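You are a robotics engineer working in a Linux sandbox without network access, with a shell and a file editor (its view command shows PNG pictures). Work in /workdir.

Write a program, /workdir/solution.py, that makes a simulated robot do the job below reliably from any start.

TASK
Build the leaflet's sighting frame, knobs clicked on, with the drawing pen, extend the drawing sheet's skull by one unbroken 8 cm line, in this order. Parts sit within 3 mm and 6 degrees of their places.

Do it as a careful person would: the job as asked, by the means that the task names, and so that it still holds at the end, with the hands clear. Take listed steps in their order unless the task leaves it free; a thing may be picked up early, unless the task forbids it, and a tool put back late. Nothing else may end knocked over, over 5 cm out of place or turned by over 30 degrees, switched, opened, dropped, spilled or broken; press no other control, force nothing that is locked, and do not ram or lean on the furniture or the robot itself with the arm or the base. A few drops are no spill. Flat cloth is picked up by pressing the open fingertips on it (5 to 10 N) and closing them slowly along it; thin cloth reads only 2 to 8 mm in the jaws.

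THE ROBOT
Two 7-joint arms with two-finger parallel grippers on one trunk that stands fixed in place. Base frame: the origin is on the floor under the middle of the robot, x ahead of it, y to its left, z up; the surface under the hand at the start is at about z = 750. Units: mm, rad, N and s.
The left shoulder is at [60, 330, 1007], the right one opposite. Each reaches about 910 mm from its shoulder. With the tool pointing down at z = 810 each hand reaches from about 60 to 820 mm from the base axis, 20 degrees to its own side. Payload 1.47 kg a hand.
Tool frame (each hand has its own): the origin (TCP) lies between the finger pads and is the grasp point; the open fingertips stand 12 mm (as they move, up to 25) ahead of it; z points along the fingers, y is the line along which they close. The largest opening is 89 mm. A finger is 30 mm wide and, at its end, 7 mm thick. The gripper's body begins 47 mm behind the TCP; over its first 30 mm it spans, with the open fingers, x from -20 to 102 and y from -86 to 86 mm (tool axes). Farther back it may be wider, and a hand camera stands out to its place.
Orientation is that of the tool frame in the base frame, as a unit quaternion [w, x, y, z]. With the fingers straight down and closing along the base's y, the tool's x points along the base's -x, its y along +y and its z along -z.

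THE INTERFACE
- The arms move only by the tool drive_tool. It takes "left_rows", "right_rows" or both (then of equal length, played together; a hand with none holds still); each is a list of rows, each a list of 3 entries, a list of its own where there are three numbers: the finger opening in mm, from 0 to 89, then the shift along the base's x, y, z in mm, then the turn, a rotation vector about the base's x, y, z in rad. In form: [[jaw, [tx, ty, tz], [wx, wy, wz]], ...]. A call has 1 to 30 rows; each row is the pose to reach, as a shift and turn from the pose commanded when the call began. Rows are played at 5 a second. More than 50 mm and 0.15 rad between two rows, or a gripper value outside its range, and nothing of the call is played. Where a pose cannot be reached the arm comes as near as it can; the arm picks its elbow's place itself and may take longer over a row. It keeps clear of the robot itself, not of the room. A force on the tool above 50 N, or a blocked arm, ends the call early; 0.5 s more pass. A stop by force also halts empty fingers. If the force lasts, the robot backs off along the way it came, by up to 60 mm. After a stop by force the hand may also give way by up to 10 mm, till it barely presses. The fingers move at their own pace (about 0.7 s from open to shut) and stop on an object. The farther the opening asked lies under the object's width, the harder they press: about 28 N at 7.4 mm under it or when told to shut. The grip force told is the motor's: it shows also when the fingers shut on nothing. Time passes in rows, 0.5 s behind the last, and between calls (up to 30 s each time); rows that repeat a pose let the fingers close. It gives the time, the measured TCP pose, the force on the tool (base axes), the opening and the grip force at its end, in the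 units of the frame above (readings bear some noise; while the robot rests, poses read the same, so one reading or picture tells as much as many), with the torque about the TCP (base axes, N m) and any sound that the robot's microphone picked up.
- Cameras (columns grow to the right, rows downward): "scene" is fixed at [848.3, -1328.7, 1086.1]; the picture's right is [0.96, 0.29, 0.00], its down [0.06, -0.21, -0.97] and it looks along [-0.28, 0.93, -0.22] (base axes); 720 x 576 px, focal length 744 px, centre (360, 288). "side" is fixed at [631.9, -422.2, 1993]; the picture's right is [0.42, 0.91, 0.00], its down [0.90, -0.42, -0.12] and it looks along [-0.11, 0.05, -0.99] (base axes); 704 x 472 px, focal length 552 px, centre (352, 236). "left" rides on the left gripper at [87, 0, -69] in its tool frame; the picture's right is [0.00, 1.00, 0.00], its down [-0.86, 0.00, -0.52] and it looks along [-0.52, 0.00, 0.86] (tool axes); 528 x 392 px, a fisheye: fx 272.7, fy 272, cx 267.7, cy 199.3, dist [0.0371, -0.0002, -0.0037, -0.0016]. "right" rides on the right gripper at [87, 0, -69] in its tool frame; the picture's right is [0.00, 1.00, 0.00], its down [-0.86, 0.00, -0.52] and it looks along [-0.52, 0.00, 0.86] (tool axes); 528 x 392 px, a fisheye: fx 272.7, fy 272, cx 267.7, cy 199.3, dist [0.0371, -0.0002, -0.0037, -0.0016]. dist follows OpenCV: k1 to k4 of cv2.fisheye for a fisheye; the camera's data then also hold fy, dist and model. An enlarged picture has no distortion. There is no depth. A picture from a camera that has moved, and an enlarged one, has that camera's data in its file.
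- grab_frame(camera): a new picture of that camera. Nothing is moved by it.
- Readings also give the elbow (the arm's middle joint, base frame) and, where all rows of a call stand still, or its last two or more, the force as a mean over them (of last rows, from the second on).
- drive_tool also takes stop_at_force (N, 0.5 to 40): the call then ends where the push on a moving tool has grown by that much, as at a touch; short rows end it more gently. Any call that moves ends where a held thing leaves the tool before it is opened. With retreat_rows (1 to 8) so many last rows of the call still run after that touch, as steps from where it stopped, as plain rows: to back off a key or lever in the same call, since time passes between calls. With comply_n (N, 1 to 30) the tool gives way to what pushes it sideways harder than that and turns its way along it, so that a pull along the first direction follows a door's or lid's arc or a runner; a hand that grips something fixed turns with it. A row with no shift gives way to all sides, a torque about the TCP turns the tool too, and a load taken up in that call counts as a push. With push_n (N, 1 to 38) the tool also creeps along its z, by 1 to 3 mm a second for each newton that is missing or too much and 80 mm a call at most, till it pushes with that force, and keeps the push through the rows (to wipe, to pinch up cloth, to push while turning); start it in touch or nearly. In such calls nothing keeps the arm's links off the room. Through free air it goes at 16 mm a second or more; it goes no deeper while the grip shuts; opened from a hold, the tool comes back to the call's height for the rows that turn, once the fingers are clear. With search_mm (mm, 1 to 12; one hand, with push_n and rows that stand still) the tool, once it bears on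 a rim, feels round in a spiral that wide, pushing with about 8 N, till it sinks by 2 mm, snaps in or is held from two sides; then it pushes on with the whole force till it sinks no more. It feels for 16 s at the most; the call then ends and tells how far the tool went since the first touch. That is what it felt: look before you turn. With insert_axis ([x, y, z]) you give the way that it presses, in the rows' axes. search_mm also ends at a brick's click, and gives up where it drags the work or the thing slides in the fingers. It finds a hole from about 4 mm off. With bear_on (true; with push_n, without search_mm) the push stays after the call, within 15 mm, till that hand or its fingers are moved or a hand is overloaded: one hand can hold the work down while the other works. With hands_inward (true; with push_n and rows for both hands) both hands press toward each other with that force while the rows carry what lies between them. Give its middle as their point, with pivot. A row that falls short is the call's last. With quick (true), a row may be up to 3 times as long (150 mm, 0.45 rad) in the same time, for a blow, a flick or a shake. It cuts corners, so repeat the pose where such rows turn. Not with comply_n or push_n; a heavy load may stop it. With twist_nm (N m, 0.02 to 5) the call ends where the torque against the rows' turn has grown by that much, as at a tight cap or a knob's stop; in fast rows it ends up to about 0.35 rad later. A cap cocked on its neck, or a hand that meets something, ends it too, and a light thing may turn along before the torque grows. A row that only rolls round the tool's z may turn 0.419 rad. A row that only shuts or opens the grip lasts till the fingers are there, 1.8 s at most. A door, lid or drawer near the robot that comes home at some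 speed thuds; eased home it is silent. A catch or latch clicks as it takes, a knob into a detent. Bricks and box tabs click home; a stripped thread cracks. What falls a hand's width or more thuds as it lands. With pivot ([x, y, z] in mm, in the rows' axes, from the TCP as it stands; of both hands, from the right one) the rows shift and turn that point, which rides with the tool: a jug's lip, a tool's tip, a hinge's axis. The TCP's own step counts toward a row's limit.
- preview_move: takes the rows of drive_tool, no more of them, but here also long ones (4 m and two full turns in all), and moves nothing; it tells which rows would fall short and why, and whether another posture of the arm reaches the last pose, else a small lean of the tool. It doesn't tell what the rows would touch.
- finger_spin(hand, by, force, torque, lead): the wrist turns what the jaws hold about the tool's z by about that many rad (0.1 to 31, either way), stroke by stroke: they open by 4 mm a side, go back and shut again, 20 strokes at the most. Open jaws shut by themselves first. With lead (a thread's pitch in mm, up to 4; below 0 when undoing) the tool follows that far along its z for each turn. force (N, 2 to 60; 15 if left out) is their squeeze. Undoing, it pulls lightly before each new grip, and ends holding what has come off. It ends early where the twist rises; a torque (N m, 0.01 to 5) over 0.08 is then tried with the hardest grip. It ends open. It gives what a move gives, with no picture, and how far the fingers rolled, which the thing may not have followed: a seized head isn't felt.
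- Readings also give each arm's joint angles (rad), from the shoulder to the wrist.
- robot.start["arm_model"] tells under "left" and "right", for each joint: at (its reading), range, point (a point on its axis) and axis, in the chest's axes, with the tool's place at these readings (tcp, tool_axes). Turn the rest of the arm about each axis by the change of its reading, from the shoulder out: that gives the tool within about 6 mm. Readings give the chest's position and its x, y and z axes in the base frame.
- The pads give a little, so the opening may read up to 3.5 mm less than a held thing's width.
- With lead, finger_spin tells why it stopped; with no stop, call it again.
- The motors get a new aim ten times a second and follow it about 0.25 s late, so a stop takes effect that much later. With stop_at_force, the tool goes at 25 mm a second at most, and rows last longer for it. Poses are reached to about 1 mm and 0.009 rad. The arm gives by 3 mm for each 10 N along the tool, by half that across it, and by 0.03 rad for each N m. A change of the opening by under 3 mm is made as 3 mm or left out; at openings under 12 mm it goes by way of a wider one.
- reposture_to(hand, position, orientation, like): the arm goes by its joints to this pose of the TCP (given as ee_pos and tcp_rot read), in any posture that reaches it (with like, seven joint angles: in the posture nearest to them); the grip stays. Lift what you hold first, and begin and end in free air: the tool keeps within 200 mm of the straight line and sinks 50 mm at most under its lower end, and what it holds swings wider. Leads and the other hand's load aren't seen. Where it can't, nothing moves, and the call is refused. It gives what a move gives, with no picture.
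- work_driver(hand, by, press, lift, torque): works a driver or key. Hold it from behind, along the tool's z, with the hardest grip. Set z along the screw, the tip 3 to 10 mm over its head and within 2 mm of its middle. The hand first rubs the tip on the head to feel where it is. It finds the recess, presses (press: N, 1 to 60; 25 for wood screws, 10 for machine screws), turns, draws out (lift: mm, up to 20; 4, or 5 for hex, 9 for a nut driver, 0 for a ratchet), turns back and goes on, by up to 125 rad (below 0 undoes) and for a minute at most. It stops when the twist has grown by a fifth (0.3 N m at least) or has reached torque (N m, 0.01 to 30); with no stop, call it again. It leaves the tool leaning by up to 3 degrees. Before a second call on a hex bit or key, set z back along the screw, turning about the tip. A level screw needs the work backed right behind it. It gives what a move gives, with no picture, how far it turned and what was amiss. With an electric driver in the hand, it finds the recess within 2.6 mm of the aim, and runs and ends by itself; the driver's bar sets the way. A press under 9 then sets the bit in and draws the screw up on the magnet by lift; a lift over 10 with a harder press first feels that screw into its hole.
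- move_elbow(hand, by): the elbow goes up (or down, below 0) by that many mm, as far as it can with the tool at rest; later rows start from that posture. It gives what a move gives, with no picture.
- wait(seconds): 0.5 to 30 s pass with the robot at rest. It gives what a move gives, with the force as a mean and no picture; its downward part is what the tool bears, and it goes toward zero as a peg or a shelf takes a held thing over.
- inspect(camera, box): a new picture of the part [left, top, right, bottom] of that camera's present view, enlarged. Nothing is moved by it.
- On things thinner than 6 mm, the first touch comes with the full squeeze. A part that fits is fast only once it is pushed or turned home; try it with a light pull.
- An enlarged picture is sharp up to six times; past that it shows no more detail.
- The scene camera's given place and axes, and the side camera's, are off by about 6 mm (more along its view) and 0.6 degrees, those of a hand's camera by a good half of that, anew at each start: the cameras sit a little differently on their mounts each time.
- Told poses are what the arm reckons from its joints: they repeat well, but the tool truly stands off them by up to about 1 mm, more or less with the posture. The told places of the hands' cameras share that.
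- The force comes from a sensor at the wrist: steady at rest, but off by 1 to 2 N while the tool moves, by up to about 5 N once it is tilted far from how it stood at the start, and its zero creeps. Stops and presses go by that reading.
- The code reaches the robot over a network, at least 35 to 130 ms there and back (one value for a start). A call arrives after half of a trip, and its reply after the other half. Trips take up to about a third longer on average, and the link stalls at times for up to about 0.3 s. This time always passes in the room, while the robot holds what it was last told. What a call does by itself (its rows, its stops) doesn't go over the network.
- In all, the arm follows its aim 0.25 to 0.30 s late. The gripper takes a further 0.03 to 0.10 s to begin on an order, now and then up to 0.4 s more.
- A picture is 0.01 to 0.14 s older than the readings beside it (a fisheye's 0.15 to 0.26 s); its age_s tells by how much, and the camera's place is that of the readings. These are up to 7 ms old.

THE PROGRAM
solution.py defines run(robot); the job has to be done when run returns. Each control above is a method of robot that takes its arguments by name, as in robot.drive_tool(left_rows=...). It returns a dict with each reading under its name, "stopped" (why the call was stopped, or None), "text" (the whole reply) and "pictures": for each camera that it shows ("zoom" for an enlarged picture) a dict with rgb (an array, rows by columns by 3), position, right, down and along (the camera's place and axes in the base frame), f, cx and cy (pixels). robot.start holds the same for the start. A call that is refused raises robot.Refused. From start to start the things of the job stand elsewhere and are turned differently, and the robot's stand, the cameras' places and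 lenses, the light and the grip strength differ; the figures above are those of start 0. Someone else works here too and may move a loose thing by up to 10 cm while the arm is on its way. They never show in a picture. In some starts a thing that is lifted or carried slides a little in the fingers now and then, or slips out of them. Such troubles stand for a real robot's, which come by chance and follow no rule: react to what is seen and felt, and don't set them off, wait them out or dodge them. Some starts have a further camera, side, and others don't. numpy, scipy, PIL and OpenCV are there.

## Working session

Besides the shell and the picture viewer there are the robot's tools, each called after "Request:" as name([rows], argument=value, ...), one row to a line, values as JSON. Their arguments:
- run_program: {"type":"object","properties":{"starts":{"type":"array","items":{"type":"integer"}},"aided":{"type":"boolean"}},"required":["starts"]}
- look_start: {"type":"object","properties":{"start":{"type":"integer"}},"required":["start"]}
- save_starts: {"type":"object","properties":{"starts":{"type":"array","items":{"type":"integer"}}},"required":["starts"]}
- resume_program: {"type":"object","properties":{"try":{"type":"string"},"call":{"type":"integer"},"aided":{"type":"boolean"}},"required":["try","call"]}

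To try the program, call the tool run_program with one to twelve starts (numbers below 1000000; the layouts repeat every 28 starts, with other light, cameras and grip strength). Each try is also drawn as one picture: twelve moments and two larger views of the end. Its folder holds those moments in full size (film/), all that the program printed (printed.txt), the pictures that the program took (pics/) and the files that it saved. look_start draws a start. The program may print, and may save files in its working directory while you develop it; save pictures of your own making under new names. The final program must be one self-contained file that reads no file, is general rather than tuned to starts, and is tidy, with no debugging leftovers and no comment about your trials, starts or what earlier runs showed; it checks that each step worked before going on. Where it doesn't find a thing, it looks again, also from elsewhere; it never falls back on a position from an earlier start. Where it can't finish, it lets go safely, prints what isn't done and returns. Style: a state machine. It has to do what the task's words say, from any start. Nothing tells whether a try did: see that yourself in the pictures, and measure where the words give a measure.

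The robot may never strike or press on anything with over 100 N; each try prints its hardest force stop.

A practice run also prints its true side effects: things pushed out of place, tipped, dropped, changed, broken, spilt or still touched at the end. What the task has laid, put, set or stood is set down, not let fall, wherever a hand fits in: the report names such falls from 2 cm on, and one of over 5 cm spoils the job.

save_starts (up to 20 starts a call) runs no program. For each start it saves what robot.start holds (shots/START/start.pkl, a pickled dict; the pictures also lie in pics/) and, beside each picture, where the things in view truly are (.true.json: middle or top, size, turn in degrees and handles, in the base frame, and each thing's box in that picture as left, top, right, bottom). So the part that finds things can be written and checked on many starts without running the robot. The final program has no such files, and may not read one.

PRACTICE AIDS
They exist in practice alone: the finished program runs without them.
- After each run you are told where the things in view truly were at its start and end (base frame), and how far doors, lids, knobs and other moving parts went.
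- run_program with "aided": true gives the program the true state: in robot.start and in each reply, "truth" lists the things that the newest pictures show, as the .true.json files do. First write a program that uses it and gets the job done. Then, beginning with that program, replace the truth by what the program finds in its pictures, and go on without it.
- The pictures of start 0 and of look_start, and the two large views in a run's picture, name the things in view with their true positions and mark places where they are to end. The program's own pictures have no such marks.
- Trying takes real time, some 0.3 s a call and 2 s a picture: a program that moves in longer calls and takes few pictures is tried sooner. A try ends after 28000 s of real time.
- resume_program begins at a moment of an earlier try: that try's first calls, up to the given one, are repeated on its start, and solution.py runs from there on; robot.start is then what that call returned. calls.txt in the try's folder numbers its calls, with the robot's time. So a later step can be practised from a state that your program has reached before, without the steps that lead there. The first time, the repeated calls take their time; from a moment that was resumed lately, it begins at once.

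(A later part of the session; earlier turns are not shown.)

```bash
cd /workdir; ls; wc -l src/*.py
```

```text
dev
m.png
m1.png
old
pics
runs
shots
solution.py
src
start0
tab.py
tab2.py
   95 src/a_geometry.py
  138 src/b_shapes.py
   52 src/b_solids.py
  188 src/c_fit.py
  190 src/d_parts.py
  133 src/e_search.py
  211 src/f_arm.py
  122 src/g_bench.py
  239 src/h_plan.py
  437 src/j_job.py
 1805 total
```

```bash
cd /workdir; cat src/j_job.py
```

```text
# ---------------------------------------------------------------------------- the job

GOOD_FIT = 0.4
MAX_SETBACKS = 8        # for any one part
PEN_PRESS = 2.3         # how far under the paper the pen is aimed, which gives about 3.5 N

# How far a pose may be off, along and about the axes, when it is fitted anew.
ON_A_TOP = (3, 3, 0.5, 0.002, 0.002, 0.03)
IN_A_SLOT = (2, 2, 0.3, 0.025, 0.005, 0.02)
ANYHOW = (3, 3, 4, 0.08, 0.08, 0.04)
IN_THE_JAWS = (3, 0.15, 3, 0.0012, 0.05, 0.0012)
SLID_DOWN = (0.2, 0.15, 3, 0.0012, 0.004, 0.0012)


class Job:
    """The state machine.  Each state is a method that returns the next state, or None at the end."""

    def __init__(self, robot):
        self.robot = robot
        self.arms = [Arm(robot, 'right'), Arm(robot, 'left')]       # the working arm comes first
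        self.parked = False                                         # whether the other is out of the way
        self.bench = Bench()
        self.part = self.way = self.home = None
        self.lines = []                                             # where the pen's line may go
        self.drawn = False
        self.setbacks = 0
        self.lean = np.zeros(3)                                     # how far the part's mate stands off its place

    def run(self):
        state = self.calibrate
        while state:
            try:
                state = state()
            except (Trouble, self.robot.Refused) as trouble:
                print(f'Setback: {trouble}')
                self.setbacks += 1
                state = self.recover if self.setbacks <= MAX_SETBACKS else self.give_up

    # ------------------------------------------------------------------ getting about

    @property
    def arm(self):
        return self.arms[0]

    def travel(self, arm, goal):
        """Take a hand, and what it holds, to a pose by a free way."""
        other = self.arms[arm is self.arm]
        obstacles = [*self.bench.obstacles(), *other.model.solids(other.joints, other.opening)]
        start, end = find_route(arm, goal, np.array(obstacles))
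        if arm.go(arm.model.forward(start)[0]) or arm.swing(start, end) or arm.go(goal):
            raise Trouble(f'the {arm.side} arm was stopped on its way')

    def park(self, arm):
        side = np.sign(arm.shoulder[1])
        self.travel(arm, hand_down((150, 700 * side, 1150), 0.4 * side))

    def take_turn(self, arm):
        """Make `arm` the working one, with the other parked at its side."""
        if arm is not self.arm:
            self.arms.reverse()
            self.parked = False
        if not self.parked:
            self.park(self.arms[1])
            self.parked = True

    def view(self, points, distance, **how):
        """An enlarged picture of some points from above; None if the camera cannot get there."""
        goal = outlook(self.arm, np.mean(points, axis=0), distance, self.bench.obstacles(), **how)
        if goal is None:
            return None
        self.travel(self.arm, goal)
        return self.arm.zoom(points)

    # ------------------------------------------------------------------ finding things

    def calibrate(self):
        for arm in self.arms:
            arm.go(at_height(arm.aim, max(arm.aim[2, 3], 1090)))
            if not arm.calibrate():
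                raise Trouble(f'the {arm.side} camera does not show its fingers')
        return self.survey

    def survey(self):
        """Look over the table with both hands and find the board, the base and the leaflet."""
        bench, shots, first = self.bench, {}, self.part is None
        self.parked = False
        for arm in self.arms:
            self.travel(arm, hand_down((400, 170 if arm.side == 'left' else -220, 1090), 0.0, 0.35))
            shots[arm.side] = arm.look()
        self.find_large(bench.board, shots['left'], 100, 300, range(-180, 0, 2))
        self.find_large(bench.base, shots['right'], -150, 330, range(0, 360, 3))
        self.find_large(bench.leaflet, shots['right'], -600, 220, range(-110, -70, 2))
        if first:
            self.find_parts(shots['left'], shots['right'])
        return self.use if self.arm.part else self.choose

    def find_large(self, thing, shot, y, reach, degrees):
        """Find one of the large things in an overview; one that was found before may have been moved."""
        around, yaws, known = flat(400, y, TABLE_Z), np.radians(degrees), thing.pose is not None
        if known:
            around, reach, yaws = thing.pose, 130, np.radians(range(-45, 46, 3))
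        others = [*self.bench.screens(thing), *self.arm.screens()]
        guesses = search_outline(shot, thing.shape, around, reach, yaws, 3)
        found = best_fit([shot], thing.shape, guesses, ON_A_TOP, others)
        if known and best_fit([shot], thing.shape, [thing.pose], np.divide(ON_A_TOP, 3), others).support > found.support - 0.06:
            return
        if found.support < GOOD_FIT:
            raise Trouble(f'the {thing.name} was not found')
        self.bench.move(thing, levelled(found.pose, TABLE_Z))

    def find_parts(self, left, right):
        """Take the parts to be in their places on the board; the small ones may stand beside it."""
        bench, board = self.bench, self.bench.board
        parts = [part for part in bench.parts if part.slot]
        board.pose = max(turned_poses(board.pose, 2), key=lambda T: sum(
            best_fit([left], part.shape, [T @ pose(part.slot)], IN_A_SLOT).support for part in parts[:3]))
        for part in parts:
            part.pose = board.pose @ pose(part.slot)
            if part.tint is None or any(search_colour(shot, part.tint, 1.8 * part.height, apply(part.pose, part.middle),
                                                      10 + part.height) for shot in (left, right)):
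                continue
            spots = search_colour(right, part.tint, 1.8 * part.height, [400, -150, TABLE_Z] + part.middle, 330)
            spots = [spot for spot in spots if not bench.covers(board, spot)]
            part.pose = flat(*spots[0][:2], TABLE_Z) if spots else None

    def search(self):
        """Look for a part whose place is not known: where it was last seen, then all over the table."""
        part, bench = self.part, self.bench
        spots = [np.array([x, y, TABLE_Z]) for x in (370, 650) for y in (-420, -160, 100, 360)]
        near = np.array([600, -50, TABLE_Z]) if part.last_seen is None else np.r_[part.last_seen[:2], TABLE_Z]
        for slant in ((0, 0, 0), (0.3, 0.3, 0)):
            for spot in [near, *sorted(spots, key=lambda spot: norm(spot - near))]:
                self.take_turn(min(self.arms, key=lambda arm: norm(spot - arm.shoulder) - 200 * (arm is self.arm)))
                shot = self.view(square(spot, SEARCH_REACH), 340, slant=slant)
                guesses = guess_poses(shot, part, spot, bench) if shot else []
                part.pose = self.confirm(guesses) if guesses else None
                if part.pose is not None:
                    return self.check if part.slot and is_near(part, bench.seat(part), 3) else self.choose
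        print(f'The {part.name} cannot be found.')
        return self.give_up

    def confirm(self, guesses):
        """Look closely at guesses of the part's pose, and at the best from a second side; None if all fail."""
        part, others, looks = self.part, self.bench.screens(), []
        for T in guesses:
            shot = self.arm.zoom(corners(part, T))
            if shot:
                looks.append((fit_shape([(shot, part.shape)], T, ON_A_TOP, pivot(part, T), others), shot))
        level, shot = max(looks, key=lambda look: look[0].evidence, default=(Fit(None, 0, 0), None))
        if level.evidence < GOOD_FIT - 0.1:
            return None
        T, views = level.pose, [(shot, part.shape)]
        sides = circle(6) * 0.5 + unit(shot.eye - T[:3, 3]) * (1, 1, 0)
        for slant in sorted(sides, key=lambda slant: hidden_share(part, T, slant, others)):
            second = self.view(corners(part, T), 280, slant=slant)
            if second:
                views.append((second, part.shape))
                break
        level, free = (fit_shape(views, T, prior, pivot(part, T), others) for prior in (ON_A_TOP, ANYHOW))
        found = free if free.support > level.support + 0.04 else level
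        return found.pose if found.evidence > GOOD_FIT + 0.1 else None

    # ------------------------------------------------------------------ taking a part

    def choose(self):
        """Pick the next part, and the arm and grip that suit both its place and where it goes."""
        bench = self.bench
        part = next((part for part in bench.parts if not part.done), None)
        if part is not self.part:
            self.part, self.setbacks = part, 0
        if part is None:
            return self.withdraw
        if part.pose is None:
            return self.search
        if part is bench.pen:
            self.way = plan_pen_way(bench, self.arms, part.pose if self.home is None else self.home, self.drawn)
        else:
            self.way = plan_way(bench, part, self.arms)
        if self.way is None:
            raise Trouble(f'there is no way to take the {part.name}')
        part.pose = self.way.starts[0]
        self.take_turn(self.way.arm)
        return self.approach

    def approach(self):
        """Hover over the part and see exactly where it is."""
        arm, part, T = self.arm, self.part, self.part.pose
        hover = raised(T @ self.way.grip, RISE)
        aside = hover[:3, 1] * np.sign(hover[:3, 1] @ (arm.shoulder - hover[:3, 3]))
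        self.travel(arm, shifted(hover, part.peek * aside))
        if arm.jaw < WIDE_OPEN:
            arm.set_jaw(WIDE_OPEN)
        views, others = [(arm.zoom(corners(part)), part.shape)], self.bench.screens(part)
        if lean_of(T) > 0.02:
            found = fit_shape(views, T, (2, 2, 0.5, 0.01, 0.01, 0.02), pivot(part, T), others)
            part.pose = found.pose
        else:
            found = fit_shape(views, T, (5, 5, 0.3, 0, 0, 0) if part.tint else IN_A_SLOT, others=others)
            foot = apply(found.pose, 0 * UP if part.peek else part.middle)
            part.pose = flat(*foot[:2], T[2, 3], yaw_of(found.pose))
        if found.support < GOOD_FIT:
            raise Trouble(f'the {part.name} is not where it was')
        return self.grasp

    def grasp(self):
        arm, part, way = self.arm, self.part, self.way
        goal = part.pose @ way.grip
        arm.set_jaw(way.width + way.play)
        arm.move(raised(goal, 40))
        if arm.move(goal, 10, stop_at_force=4):
            if (arm.tool - goal)[2, 3] > 3:
                raise Trouble(f'the fingers met something beside the {part.name}')
            arm.move(raised(arm.aim, 1))
        arm.set_jaw(0)
        if not -3.5 < arm.opening - way.width < 1.5:
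            raise Trouble(f'the fingers missed the {part.name}')
        if part is self.bench.pen and self.home is None:
            self.home = part.pose
        arm.part, arm.held = part, shifted(inverse(way.grip), apply(inverse(arm.tool), goal[:3, 3]) * (1, 0, 1))
        part.pose = None
        if arm.move(raised(arm.aim, 30), 10):
            raise Trouble(f'the {part.name} does not come free')
        return self.use

    def use(self):
        """Go on with the held part."""
        if self.way.purpose == 'seat':
            return self.carry
        if self.way.purpose == 'draw':
            return self.draw if self.lines else self.read_sketch
        return self.lay

    def measure_held(self, close_up=None):
        """See how the part lies in the jaws, in case that it has slid."""
        arm, part = self.arm, self.part
        whole = arm.zoom(corners(part, arm.tool @ arm.held), 15)
        views, prior = [(whole, part.shape)], SLID_DOWN if part.name == 'knob' else IN_THE_JAWS
        fits = [(fit_shape(views, T, prior, whole.tool), far)
                for T, far in slid_poses(part, whole.tool, whole.tool @ arm.held)]
        found = max(fits, key=lambda fit: fit[0].support - 0.002 * fit[1])[0]
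        if close_up:
            found = fit_shape([*views, (close_up, part.shape)], found.pose, prior, whole.tool)
        if found.support < GOOD_FIT:
            raise Trouble(f'the {part.name} is not in the jaws as it was')
        arm.held = inverse(whole.tool) @ found.pose

    def let_go(self, rise):
        arm, part = self.arm, self.part
        part.pose, arm.part = arm.tool @ arm.held, None
        arm.set_jaw(self.way.width + TIGHT_PLAY)
        arm.move(raised(arm.aim, rise), 20)

    def lay(self):
        """Set the held part down at the end of its way."""
        arm, part, end = self.arm, self.part, self.way.end
        goal = end @ inverse(arm.held)
        self.travel(arm, raised(goal, 35))
        arm.move(raised(goal, -6), 5, stop_at_force=3)
        if (arm.tool - goal)[2, 3] > 12:
            raise Trouble(f'something is in the way of the {part.name}')
        self.let_go(RISE)
        part.pose = end
        return self.check if part is self.bench.pen else self.choose

    # ------------------------------------------------------------------ seating a part

    def seat(self):
        """The held part's pose in its seat, turned as its way has it."""
        seat = self.bench.seat(self.part)
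        return min(turned_poses(seat, self.part.turns), key=lambda T: norm(turn_between(T, self.way.end)))

    def goal(self):
        """Where the tool has to be for the held part to sit in its seat."""
        return shifted(self.seat(), self.lean) @ inverse(self.arm.held)

    def carry(self):
        self.lean = np.zeros(3)
        self.travel(self.arm, raised(self.goal(), self.part.entry + HOVER))
        return self.align

    def align(self):
        """See how the part lies in the jaws and where its seat is, and line them up."""
        arm, part, bench, base = self.arm, self.part, self.bench, self.bench.base
        eye = (arm.tool @ arm.mount)[:3, 3]
        mate = min(part.mates, key=lambda mate: norm(mate.pose[:3, 3] - eye), default=None)
        mouth = apply(mate.pose, UP * (mate.height - 8)) if mate else apply(self.seat(), UP * part.entry)
        close = arm.zoom([mouth, mouth + HOVER * UP], 18)
        self.measure_held(close)
        views = [(shot, base.shape) for shot in (arm.zoom(corners(base), 5), close) if shot]
        found = fit_shape(views, base.pose, (2, 2, 0.2, 0.001, 0.001, 0.015),
                          others=[*bench.screens(base), *arm.screens()])
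        if found.support < GOOD_FIT:
            raise Trouble('the base is not where it was')
        bench.move(base, levelled(found.pose, TABLE_Z))
        if len(part.mates) == 1:
            found = fit_shape([(close, mate.shape)], mate.pose, (1, 1, 0.3, 0.003, 0.003, 0.01), pose(mouth),
                              [*bench.screens(mate), *arm.screens()])
            if found.support > GOOD_FIT:
                top = UP * (mate.height - 8)
                self.lean = (apply(found.pose, top) - apply(bench.seat(mate), top)) * (1, 1, 0)
        arm.move(raised(self.goal(), part.entry + 2), 10)
        return self.insert

    def insert(self):
        """Lower the part until it touches; where it lands on a rim, feel round for the opening."""
        arm, part, goal = self.arm, self.part, self.goal()
        arm.sounds = ''
        for feel in (True, True, False):
            arm.move(raised(goal, part.fall or -3), 5, stop_at_force=5)
            short = (arm.tool - goal)[2, 3] - part.fall
            if short < (7.5 if part.name == 'knob' else 3.5):
                return self.release
            if feel:
                arm.follow([arm.aim] * 2, push_n=8, search_mm=3, insert_axis=[0, 0, -1])
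                arm.move(at_height(goal, arm.tool[2, 3] + 1))
        raise Trouble(f'the {part.name} stops {short:.0f} mm short of its seat')

    def release(self):
        self.let_go(lift_off(self.part))
        self.part.pose = shifted(self.seat(), self.lean)
        return self.press if self.part.name == 'knob' else self.check

    def press(self):
        """Push a knob home with the closed fingertips, taking out the arm's sideways give."""
        arm, part = self.arm, self.part
        touch = hand_down((0, 0, part.height + fingertip(0)))
        touch = easiest(arm, turned_poses(part.pose, ROUND), touch, 40, 0, self.bench.obstacles(part))[0] @ touch
        arm.set_jaw(0)
        self.travel(arm, raised(touch, 12))
        arm.move(raised(touch, -4), 4, stop_at_force=3)
        for _ in range(16):
            if 'snap' in arm.sounds or arm.force[2] > 42:
                break
            arm.move(shifted(arm.aim, [*(touch - arm.tool)[:2, 3], -np.clip(0.3 * (48 - arm.force[2]), 1, 3)]))
        arm.move(raised(touch, 40), 4)
        if 'snap' not in arm.sounds:
            raise Trouble('the knob did not click')
        return self.check

    def check(self):
        """See that the part is where it belongs."""
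        arm, part, bench = self.arm, self.part, self.bench
        arm.set_jaw(WIDE_OPEN)
        found = fit_shape([(arm.zoom(corners(part)), part.shape)], part.pose, (1.5, 1.5, 1.5, 0.015, 0.015, 0.03),
                          pivot(part, part.pose), bench.screens(part))
        placed, part.pose = part.pose, found.pose
        if found.support < GOOD_FIT or not is_near(part, placed, 15 if part is bench.pen else 3):
            raise Trouble(f'the {part.name} is not in its place')
        part.pose, part.done = placed, True
        return self.choose

    # ------------------------------------------------------------------ drawing

    def read_sheet(self, centre, reach, side=1):
        """A top view of the sheet round a point, taken past the held pen; None if there is none."""
        centre = np.r_[centre[:2], SHEET_Z]
        shot = self.view(square(centre, reach), 270, bearing=(0.15, 0.4 * side, 0))
        return InkView(shot, centre, reach, self.arm.screens()) if shot else None

    def read_sketch(self):
        """Find the sketch round the pen's place, and the lines that could extend it."""
        for offset, side in product([0 * UP, *140 * circle(6)], (1, -1)):
            wide = self.read_sheet(self.home[:3, 3] + offset, 130, side)
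            sketch = wide.sketch() if wide else ()
            close = self.read_sheet(sketch.mean(0), 70, side) if len(sketch) > 500 else None
            sketch = close.sketch() if close else ()
            self.lines = plan_lines(sketch, wide) if len(sketch) > 500 else []
            if self.lines:
                return self.draw
        raise Trouble('the sketch was not found')

    def draw(self):
        """Stand the pen on the sketch and draw the line in one stroke."""
        arm = self.arm
        stroke = plan_stroke(arm, self.way.starts[0], self.lines, self.bench.obstacles())
        if stroke is None:
            raise Trouble('the pen cannot be brought to the sketch')
        (start, end), T = stroke
        self.travel(arm, raised(T @ inverse(arm.held), 30))
        self.measure_held()
        goal = T @ inverse(arm.held)
        arm.move(raised(goal, 8), 10)
        arm.rest()
        unloaded = arm.force[2]
        arm.move(raised(goal, -8), 1, stop_at_force=2)
        goal = at_height(goal, arm.tool[2, 3] - PEN_PRESS)
        arm.move(goal)
        arm.rest()
        if arm.force[2] - unloaded < 1.5:
            raise Trouble('the pen does not bear on the paper')
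        self.lines = [(start, end)]
        arm.move(shifted(goal, end - start), 1)
        arm.move(raised(arm.aim, 30), 6)
        return self.check_line

    def check_line(self):
        """See that the line has no gap; else it is gone over again."""
        (start, end), = self.lines
        views = (self.read_sheet((start + end) / 2, 55, side) for side in (1, -1))
        verdicts = (view.shows_line(start, end) for view in views if view)
        if next((verdict for verdict in verdicts if verdict is not None), True) is False:
            raise Trouble('the line has a gap')
        self.drawn = True
        home = easiest(self.arm, turned_poses(self.home, 36), inverse(self.arm.held), RISE,
                       self.way.width + TIGHT_PLAY, self.bench.obstacles())[0]
        self.way = replace(self.way, purpose='lay', end=home)
        return self.lay

    # ------------------------------------------------------------------ setbacks and endings

    def recover(self):
        """Get clear, and forget where the part was unless it is still held."""
        arm, part = self.arm, self.part
        if part is None:
            return self.calibrate
        if arm.part and arm.opening < 1.5:
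            part.last_seen, arm.part = apply(arm.tool @ arm.held, part.middle), None
        elif part.pose is not None:
            part.last_seen, part.pose = apply(part.pose, part.middle), None
        if not arm.part:
            arm.set_jaw(min(WIDE_OPEN, arm.opening + TIGHT_PLAY))
        arm.move(raised(arm.aim, np.clip(1000 - arm.aim[2, 3], 0, 150)), 10)
        if not arm.part:
            arm.set_jaw(WIDE_OPEN)
        return self.survey

    def give_up(self):
        print('Not done:', ', '.join(part.name for part in self.bench.parts if not part.done))
        return None

    def withdraw(self):
        self.park(self.arm)
        return None


def run(robot):
    Job(robot).run()
```

```bash
cd /workdir; cat src/a_geometry.py src/b_shapes.py src/b_solids.py
```

```text
"""Builds the leaflet's sighting frame, then extends the skull sketch with the drawing pen.

Units are mm, rad, N and s.  A pose is a 4 x 4 matrix in the base frame unless its name or
comment says otherwise.  Everything is found with the two hand cameras: coarsely by colour and
pattern on a rectified view of the table, then finely by fitting the edges of the parts' shapes.
"""
import time
from dataclasses import dataclass, replace
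from itertools import product

import cv2
import numpy as np
from scipy.ndimage import gaussian_filter1d
from scipy.spatial.transform import Rotation

UP = np.array([0.0, 0.0, 1.0])


class Trouble(Exception):
    """A step did not work out."""


# ---------------------------------------------------------------------------- poses

def pose(shift=(0, 0, 0), turn=(0, 0, 0)):
    T = np.eye(4)
    T[:3, :3] = Rotation.from_rotvec(turn).as_matrix()
    T[:3, 3] = shift
    return T


def flat(x, y, z, yaw=0.0):
    return pose((x, y, z), (0, 0, yaw))


def inverse(T):
    return np.linalg.inv(T)


def apply(T, points):
    return np.asarray(points, float) @ T[:3, :3].T + T[:3, 3]


def shifted(T, by):
    T = T.copy()
    T[:3, 3] += by
    return T


def raised(T, dz):
    return shifted(T, UP * dz)


def at_height(T, z):
    return raised(T, z - T[2, 3])


def turn_between(A, B):
    """The rotation vector, in base axes, that takes A's orientation to B's."""
    return Rotation.from_matrix(B[:3, :3] @ A[:3, :3].T).as_rotvec()


def yaw_of(T):
    return np.arctan2(T[1, 0], T[0, 0])


def levelled(T, z):
    return flat(*T[:2, 3], z, yaw_of(T))


def lean_of(T):
    return np.arccos(np.clip(T[2, 2], -1, 1))


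def norm(v):
    return np.linalg.norm(v, axis=-1)


def unit(v):
    v = np.asarray(v, float)
    return v / np.maximum(norm(v), 1e-9)[..., None]


def wrap(angle, period=2 * np.pi):
    return (angle + period / 2) % period - period / 2


def hand_down(point, yaw=0.0, pitch=0.0, roll=0.0):
    """A tool pose whose fingers point down, with the camera looking toward `yaw`.

    A positive pitch leans the hand away from its camera's side, which lifts the camera.
    """
    return flat(*point, yaw) @ pose(turn=(roll, 0, 0)) @ pose(turn=(0, np.pi + pitch, 0))


# ---------------------------------------------------------------------------- shapes

class Shape:
    """The edges that a thing shows to a camera, and the solids that hide what is behind it."""

    SPACING = 2.0

    def __init__(self, on_hand=False):
        self.on_hand = on_hand
        self.marks, self.cones, self.boxes, self.drums = [], [], [], []

    def _mark(self, points, along, faces, dark=0.0, sharp=True):
        """Edge points between two faces; unless sharp, they show only as part of the outline."""
        columns = (points, along, dark, faces[0], faces[-1], sharp)
        self.marks.append(np.stack([np.broadcast_to(c, points.shape) for c in columns], 1))
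        return self

    def line(self, a, b, faces=(0.0,), dark=0.0, spacing=SPACING):
        """A straight edge; `dark` points to its darker side where that is known."""
        a, b = np.array(a, float), np.array(b, float)
        n = max(2, int(norm(b - a) / spacing))
        return self._mark(a + (b - a) * ((np.arange(n) + 0.5) / n)[:, None], unit(b - a), faces, dark)

    def hole(self, centre, radius):
        """The rim of a round hole in an upward face."""
        out = circle(max(16, int(5 * radius)))
        return self._mark(centre + radius * out, np.cross(UP, out), [UP], -out)

    def block(self, low, high):
        self.boxes.append((low, high))
        return self

    def box(self, low, high, axes=(0, 1, 2), spacing=SPACING):
        """A block with its edges along the given axes."""
        corners, eye = np.array([low, high], float), np.eye(3)
        for k in axes:
            i, j = (k + 1) % 3, (k + 2) % 3
            for si, sj in ((0, 0), (0, 1), (1, 0), (1, 1)):
                ends = corners.copy()
                ends[:, i], ends[:, j] = corners[si, i], corners[sj, j]
                self.line(*ends, [eye[i] * (2 * si - 1), eye[j] * (2 * sj - 1)], spacing=spacing)
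        return self.block(low, high)

    def dark_bar(self, low, high, axis, spacing):
        """The outline of a dark bar along an axis, too thin to hide anything."""
        bar = Shape().box(low, high, (axis,), spacing)
        for marks in bar.marks:
            faces = marks[0, 3:5]
            self._mark(marks[:, 0], marks[:, 1], faces, -faces.sum(0), sharp=False)
        return self

    def turned(self, *profile):
        """A body turned about z, from its (radius, height) corners going up the outside."""
        corners = np.array(profile, float)
        normals = unit(np.diff(corners, axis=0) @ [[0, -1], [1, 0]])
        for (radius, z), pair in zip(corners[1:], zip(normals, normals[1:])):
            out = circle(max(16, int(5 * radius)))
            self._mark(radius * out + z * UP, np.cross(UP, out), [n[0] * out + n[1] * UP for n in pair],
                       sharp=pair[0] @ pair[1] < 0.75)
        for a, b, normal in zip(corners, corners[1:], normals):
            if normal[0] > 0.05:
                self.cones.append((a, b, normal))
                cuts = np.linspace(a, b, 2 + int(abs(a[0] - b[0])))
                self.drums += [(min(p[0], q[0]), p[1], q[1]) for p, q in zip(cuts, cuts[1:])]
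        return self

    def edges(self, eye):
        """Points, directions and dark sides of the edges visible from `eye`."""
        marks = np.concatenate(self.marks)
        facing = np.einsum('nfi,ni->nf', marks[:, 3:5], unit(eye - marks[:, 0]))
        shown = (facing.max(1) > 0.02) & ((marks[:, 5, 0] > 0) | (facing.min(1) < 0))
        found = [marks[shown | ~marks[:, 3].any(1), :3]]
        for a, b, normal in self.cones:
            cosine = (a[0] - normal[1] / normal[0] * (eye[2] - a[1])) / max(norm(eye[:2]), 1e-6)
            n = max(1, int(norm(b - a) / self.SPACING * 1.5))
            for side in (-1, 1) if abs(cosine) < 1 else ():
                angle = np.arctan2(eye[1], eye[0]) + side * np.arccos(cosine)
                axes = np.array([[np.cos(angle), np.sin(angle), 0], UP])
                points = (a + (b - a) * ((np.arange(n) + 0.5) / n)[:, None]) @ axes
                found.append(np.stack([points, 0 * points + unit(b - a) @ axes, 0 * points], 1))
        found = np.concatenate(found)
        found = found[~self.hides(found[:, 0], eye, slack=0.3)]
        return found[:, 0], found[:, 1], found[:, 2]

    def hides(self, points, eye, slack=0.0):
        """Which points have one of the solids, shrunk by `slack`, between them and the eye."""
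        ray = eye - points
        ray = np.where(np.abs(ray) < 1e-9, 1e-9, ray)
        points = points + slack * unit(ray)
        hidden = np.zeros(points.shape[:-1], bool)
        for low, high in np.array(self.boxes, float):
            a, b = (low + slack - points) / ray, (high - slack - points) / ray
            enter, leave = np.minimum(a, b).max(-1), np.maximum(a, b).min(-1)
            hidden |= (enter < leave) & (leave > 0) & (enter < 1)
        spot, level = points[..., :2], ray[..., :2]
        nearest = -np.sum(spot * level, -1) / np.sum(level ** 2, -1)
        for radius, z0, z1 in self.drums:
            a, b = (z0 - points[..., 2]) / ray[..., 2], (z1 - points[..., 2]) / ray[..., 2]
            first, last = np.maximum(np.minimum(a, b), 0), np.minimum(np.maximum(a, b), 1)
            gap = norm(spot + np.clip(nearest, first, last)[..., None] * level)
            hidden |= (first < last) & (gap < radius - slack)
        return hidden


def circle(count):
    angle = np.linspace(0, 2 * np.pi, count, endpoint=False)
    return np.column_stack([np.cos(angle), np.sin(angle), 0 * angle])


def fingertip(opening):
    """How far the fingertips stand ahead of the TCP; they swing on 55 mm links."""
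    return np.sqrt(55 ** 2 - (opening / 2 - 9) ** 2) - 30.1


def finger_outline(opening):
    """The fingers' outline as the hand camera sees it, in the tool frame."""
    shape, h, tip = Shape(on_hand=True), opening / 2, fingertip(opening) - 1
    for a, b, dark in (((-14.6, h, tip - 30), (-14.6, h, tip - 4), (0, 1, 0)),
                       ((-12, h, tip), (11, h, tip), (0, 0, -1)),
                       ((16, h + 6.93, tip - 14), (16, h + 6.93, tip - 4), (0, -1, 0)),
                       ((16, h + 2.5, tip - 1.2), (16, h + 6, tip - 1.2), (0, 0, -1))):
        for side in ((1, 1, 1), (1, -1, 1)):
            shape.line(np.multiply(a, side), np.multiply(b, side), dark=np.multiply(dark, side),
                       spacing=0.8)
    return shape


def finger_blocks(opening):
    """The fingers, their links and the palm in the tool frame, a little enlarged."""
    shape, h, tip = Shape(), opening / 2, fingertip(opening)
    for side in (-1, 1):
        for x, y0, y1, z1 in ((17.5, h - 0.8, h + 8, tip + 1), (12, h, h + 16, tip - 8),
                              (17, h + 5, h + 48, tip - 36), (17, 7, 60, -40)):
            ys = sorted((side * y0, side * y1))
            shape.block((-x, ys[0], -80), (x, ys[1], z1))
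    return shape.block((-30, -55, -150), (33, 55, -44))


# ---------------------------------------------------------------------------- clearance
# A solid is a box given as a 4 x 4 matrix: its three half edges, then its middle.

FAR = 60.0


def solid(low, high):
    low, high = np.array(low, float), np.array(high, float)
    return pose((low + high) / 2) @ np.diag([*np.abs(high - low) / 2, 1])


def upright(half_x, half_y, height):
    return solid((-half_x, -half_y, 0), (half_x, half_y, height))


def beam(a, b, half_thick, half_wide):
    """A box from point a to point b, whose width lies level."""
    a, b = np.array(a, float), np.array(b, float)
    side = unit(np.cross(b - a, UP) + 1e-6)
    T = pose((a + b) / 2)
    T[:3, :3] = np.column_stack([(b - a) / 2, half_wide * side, half_thick * unit(np.cross(b - a, side))])
    return T


def gaps(moving, fixed):
    """For each fixed solid, a lower bound of its distance from the moving ones, FAR at most."""
    moving, fixed = np.reshape(moving, (-1, 4, 4))[:, :3], np.reshape(fixed, (-1, 4, 4))[:, :3]
    between = moving[:, None, :, 3] - fixed[None, :, :, 3]
    spans = np.abs(moving[:, None, :, :3]).sum(-1) + np.abs(fixed[None, :, :, :3]).sum(-1)
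    i, j = np.nonzero(np.all(np.abs(between) < spans + FAR, axis=-1))
    a, b = moving[i, :, :3].transpose(0, 2, 1), fixed[j, :, :3].transpose(0, 2, 1)
    axes = unit(np.concatenate([a, b, np.cross(a[:, :, None], b[:, None]).reshape(-1, 9, 3)], 1))
    reach = np.abs(axes @ np.concatenate([a, b], 1).transpose(0, 2, 1)).sum(-1)
    apart = np.abs(axes @ between[i, j, :, None])[..., 0] - reach
    found = np.full(len(fixed), FAR)
    np.minimum.at(found, j, apart.max(1, initial=-FAR))
    return found


def hand_solids(opening):
    """The gripper, its camera and the last joint in the tool frame."""
    h, tip = opening / 2, fingertip(opening)
    found = [solid((-20, -50, -77), (29, 50, -47)), solid((-37, -50, -152), (37, 50, -77)),
             solid((-56, -17, -119), (-33, 17, -82)), solid((-50, -50, -260), (50, 50, -152)),
             beam((80.5, 0, -89), (102, 0, -77), 12.5, 14), beam((36, 0, -122), (82, 0, -92), 7, 14)]
    for side in (-1, 1):
        found += [solid((-16, side * h, tip - 40), (16, side * (h + 7.5), tip)),
                  solid((-12, side * h, tip - 40), (12, side * (h + 16), tip - 8)),
                  solid((-19, side * h, -80), (19, side * max(60, h + 42), tip - 37))]
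    return np.array(found)
```

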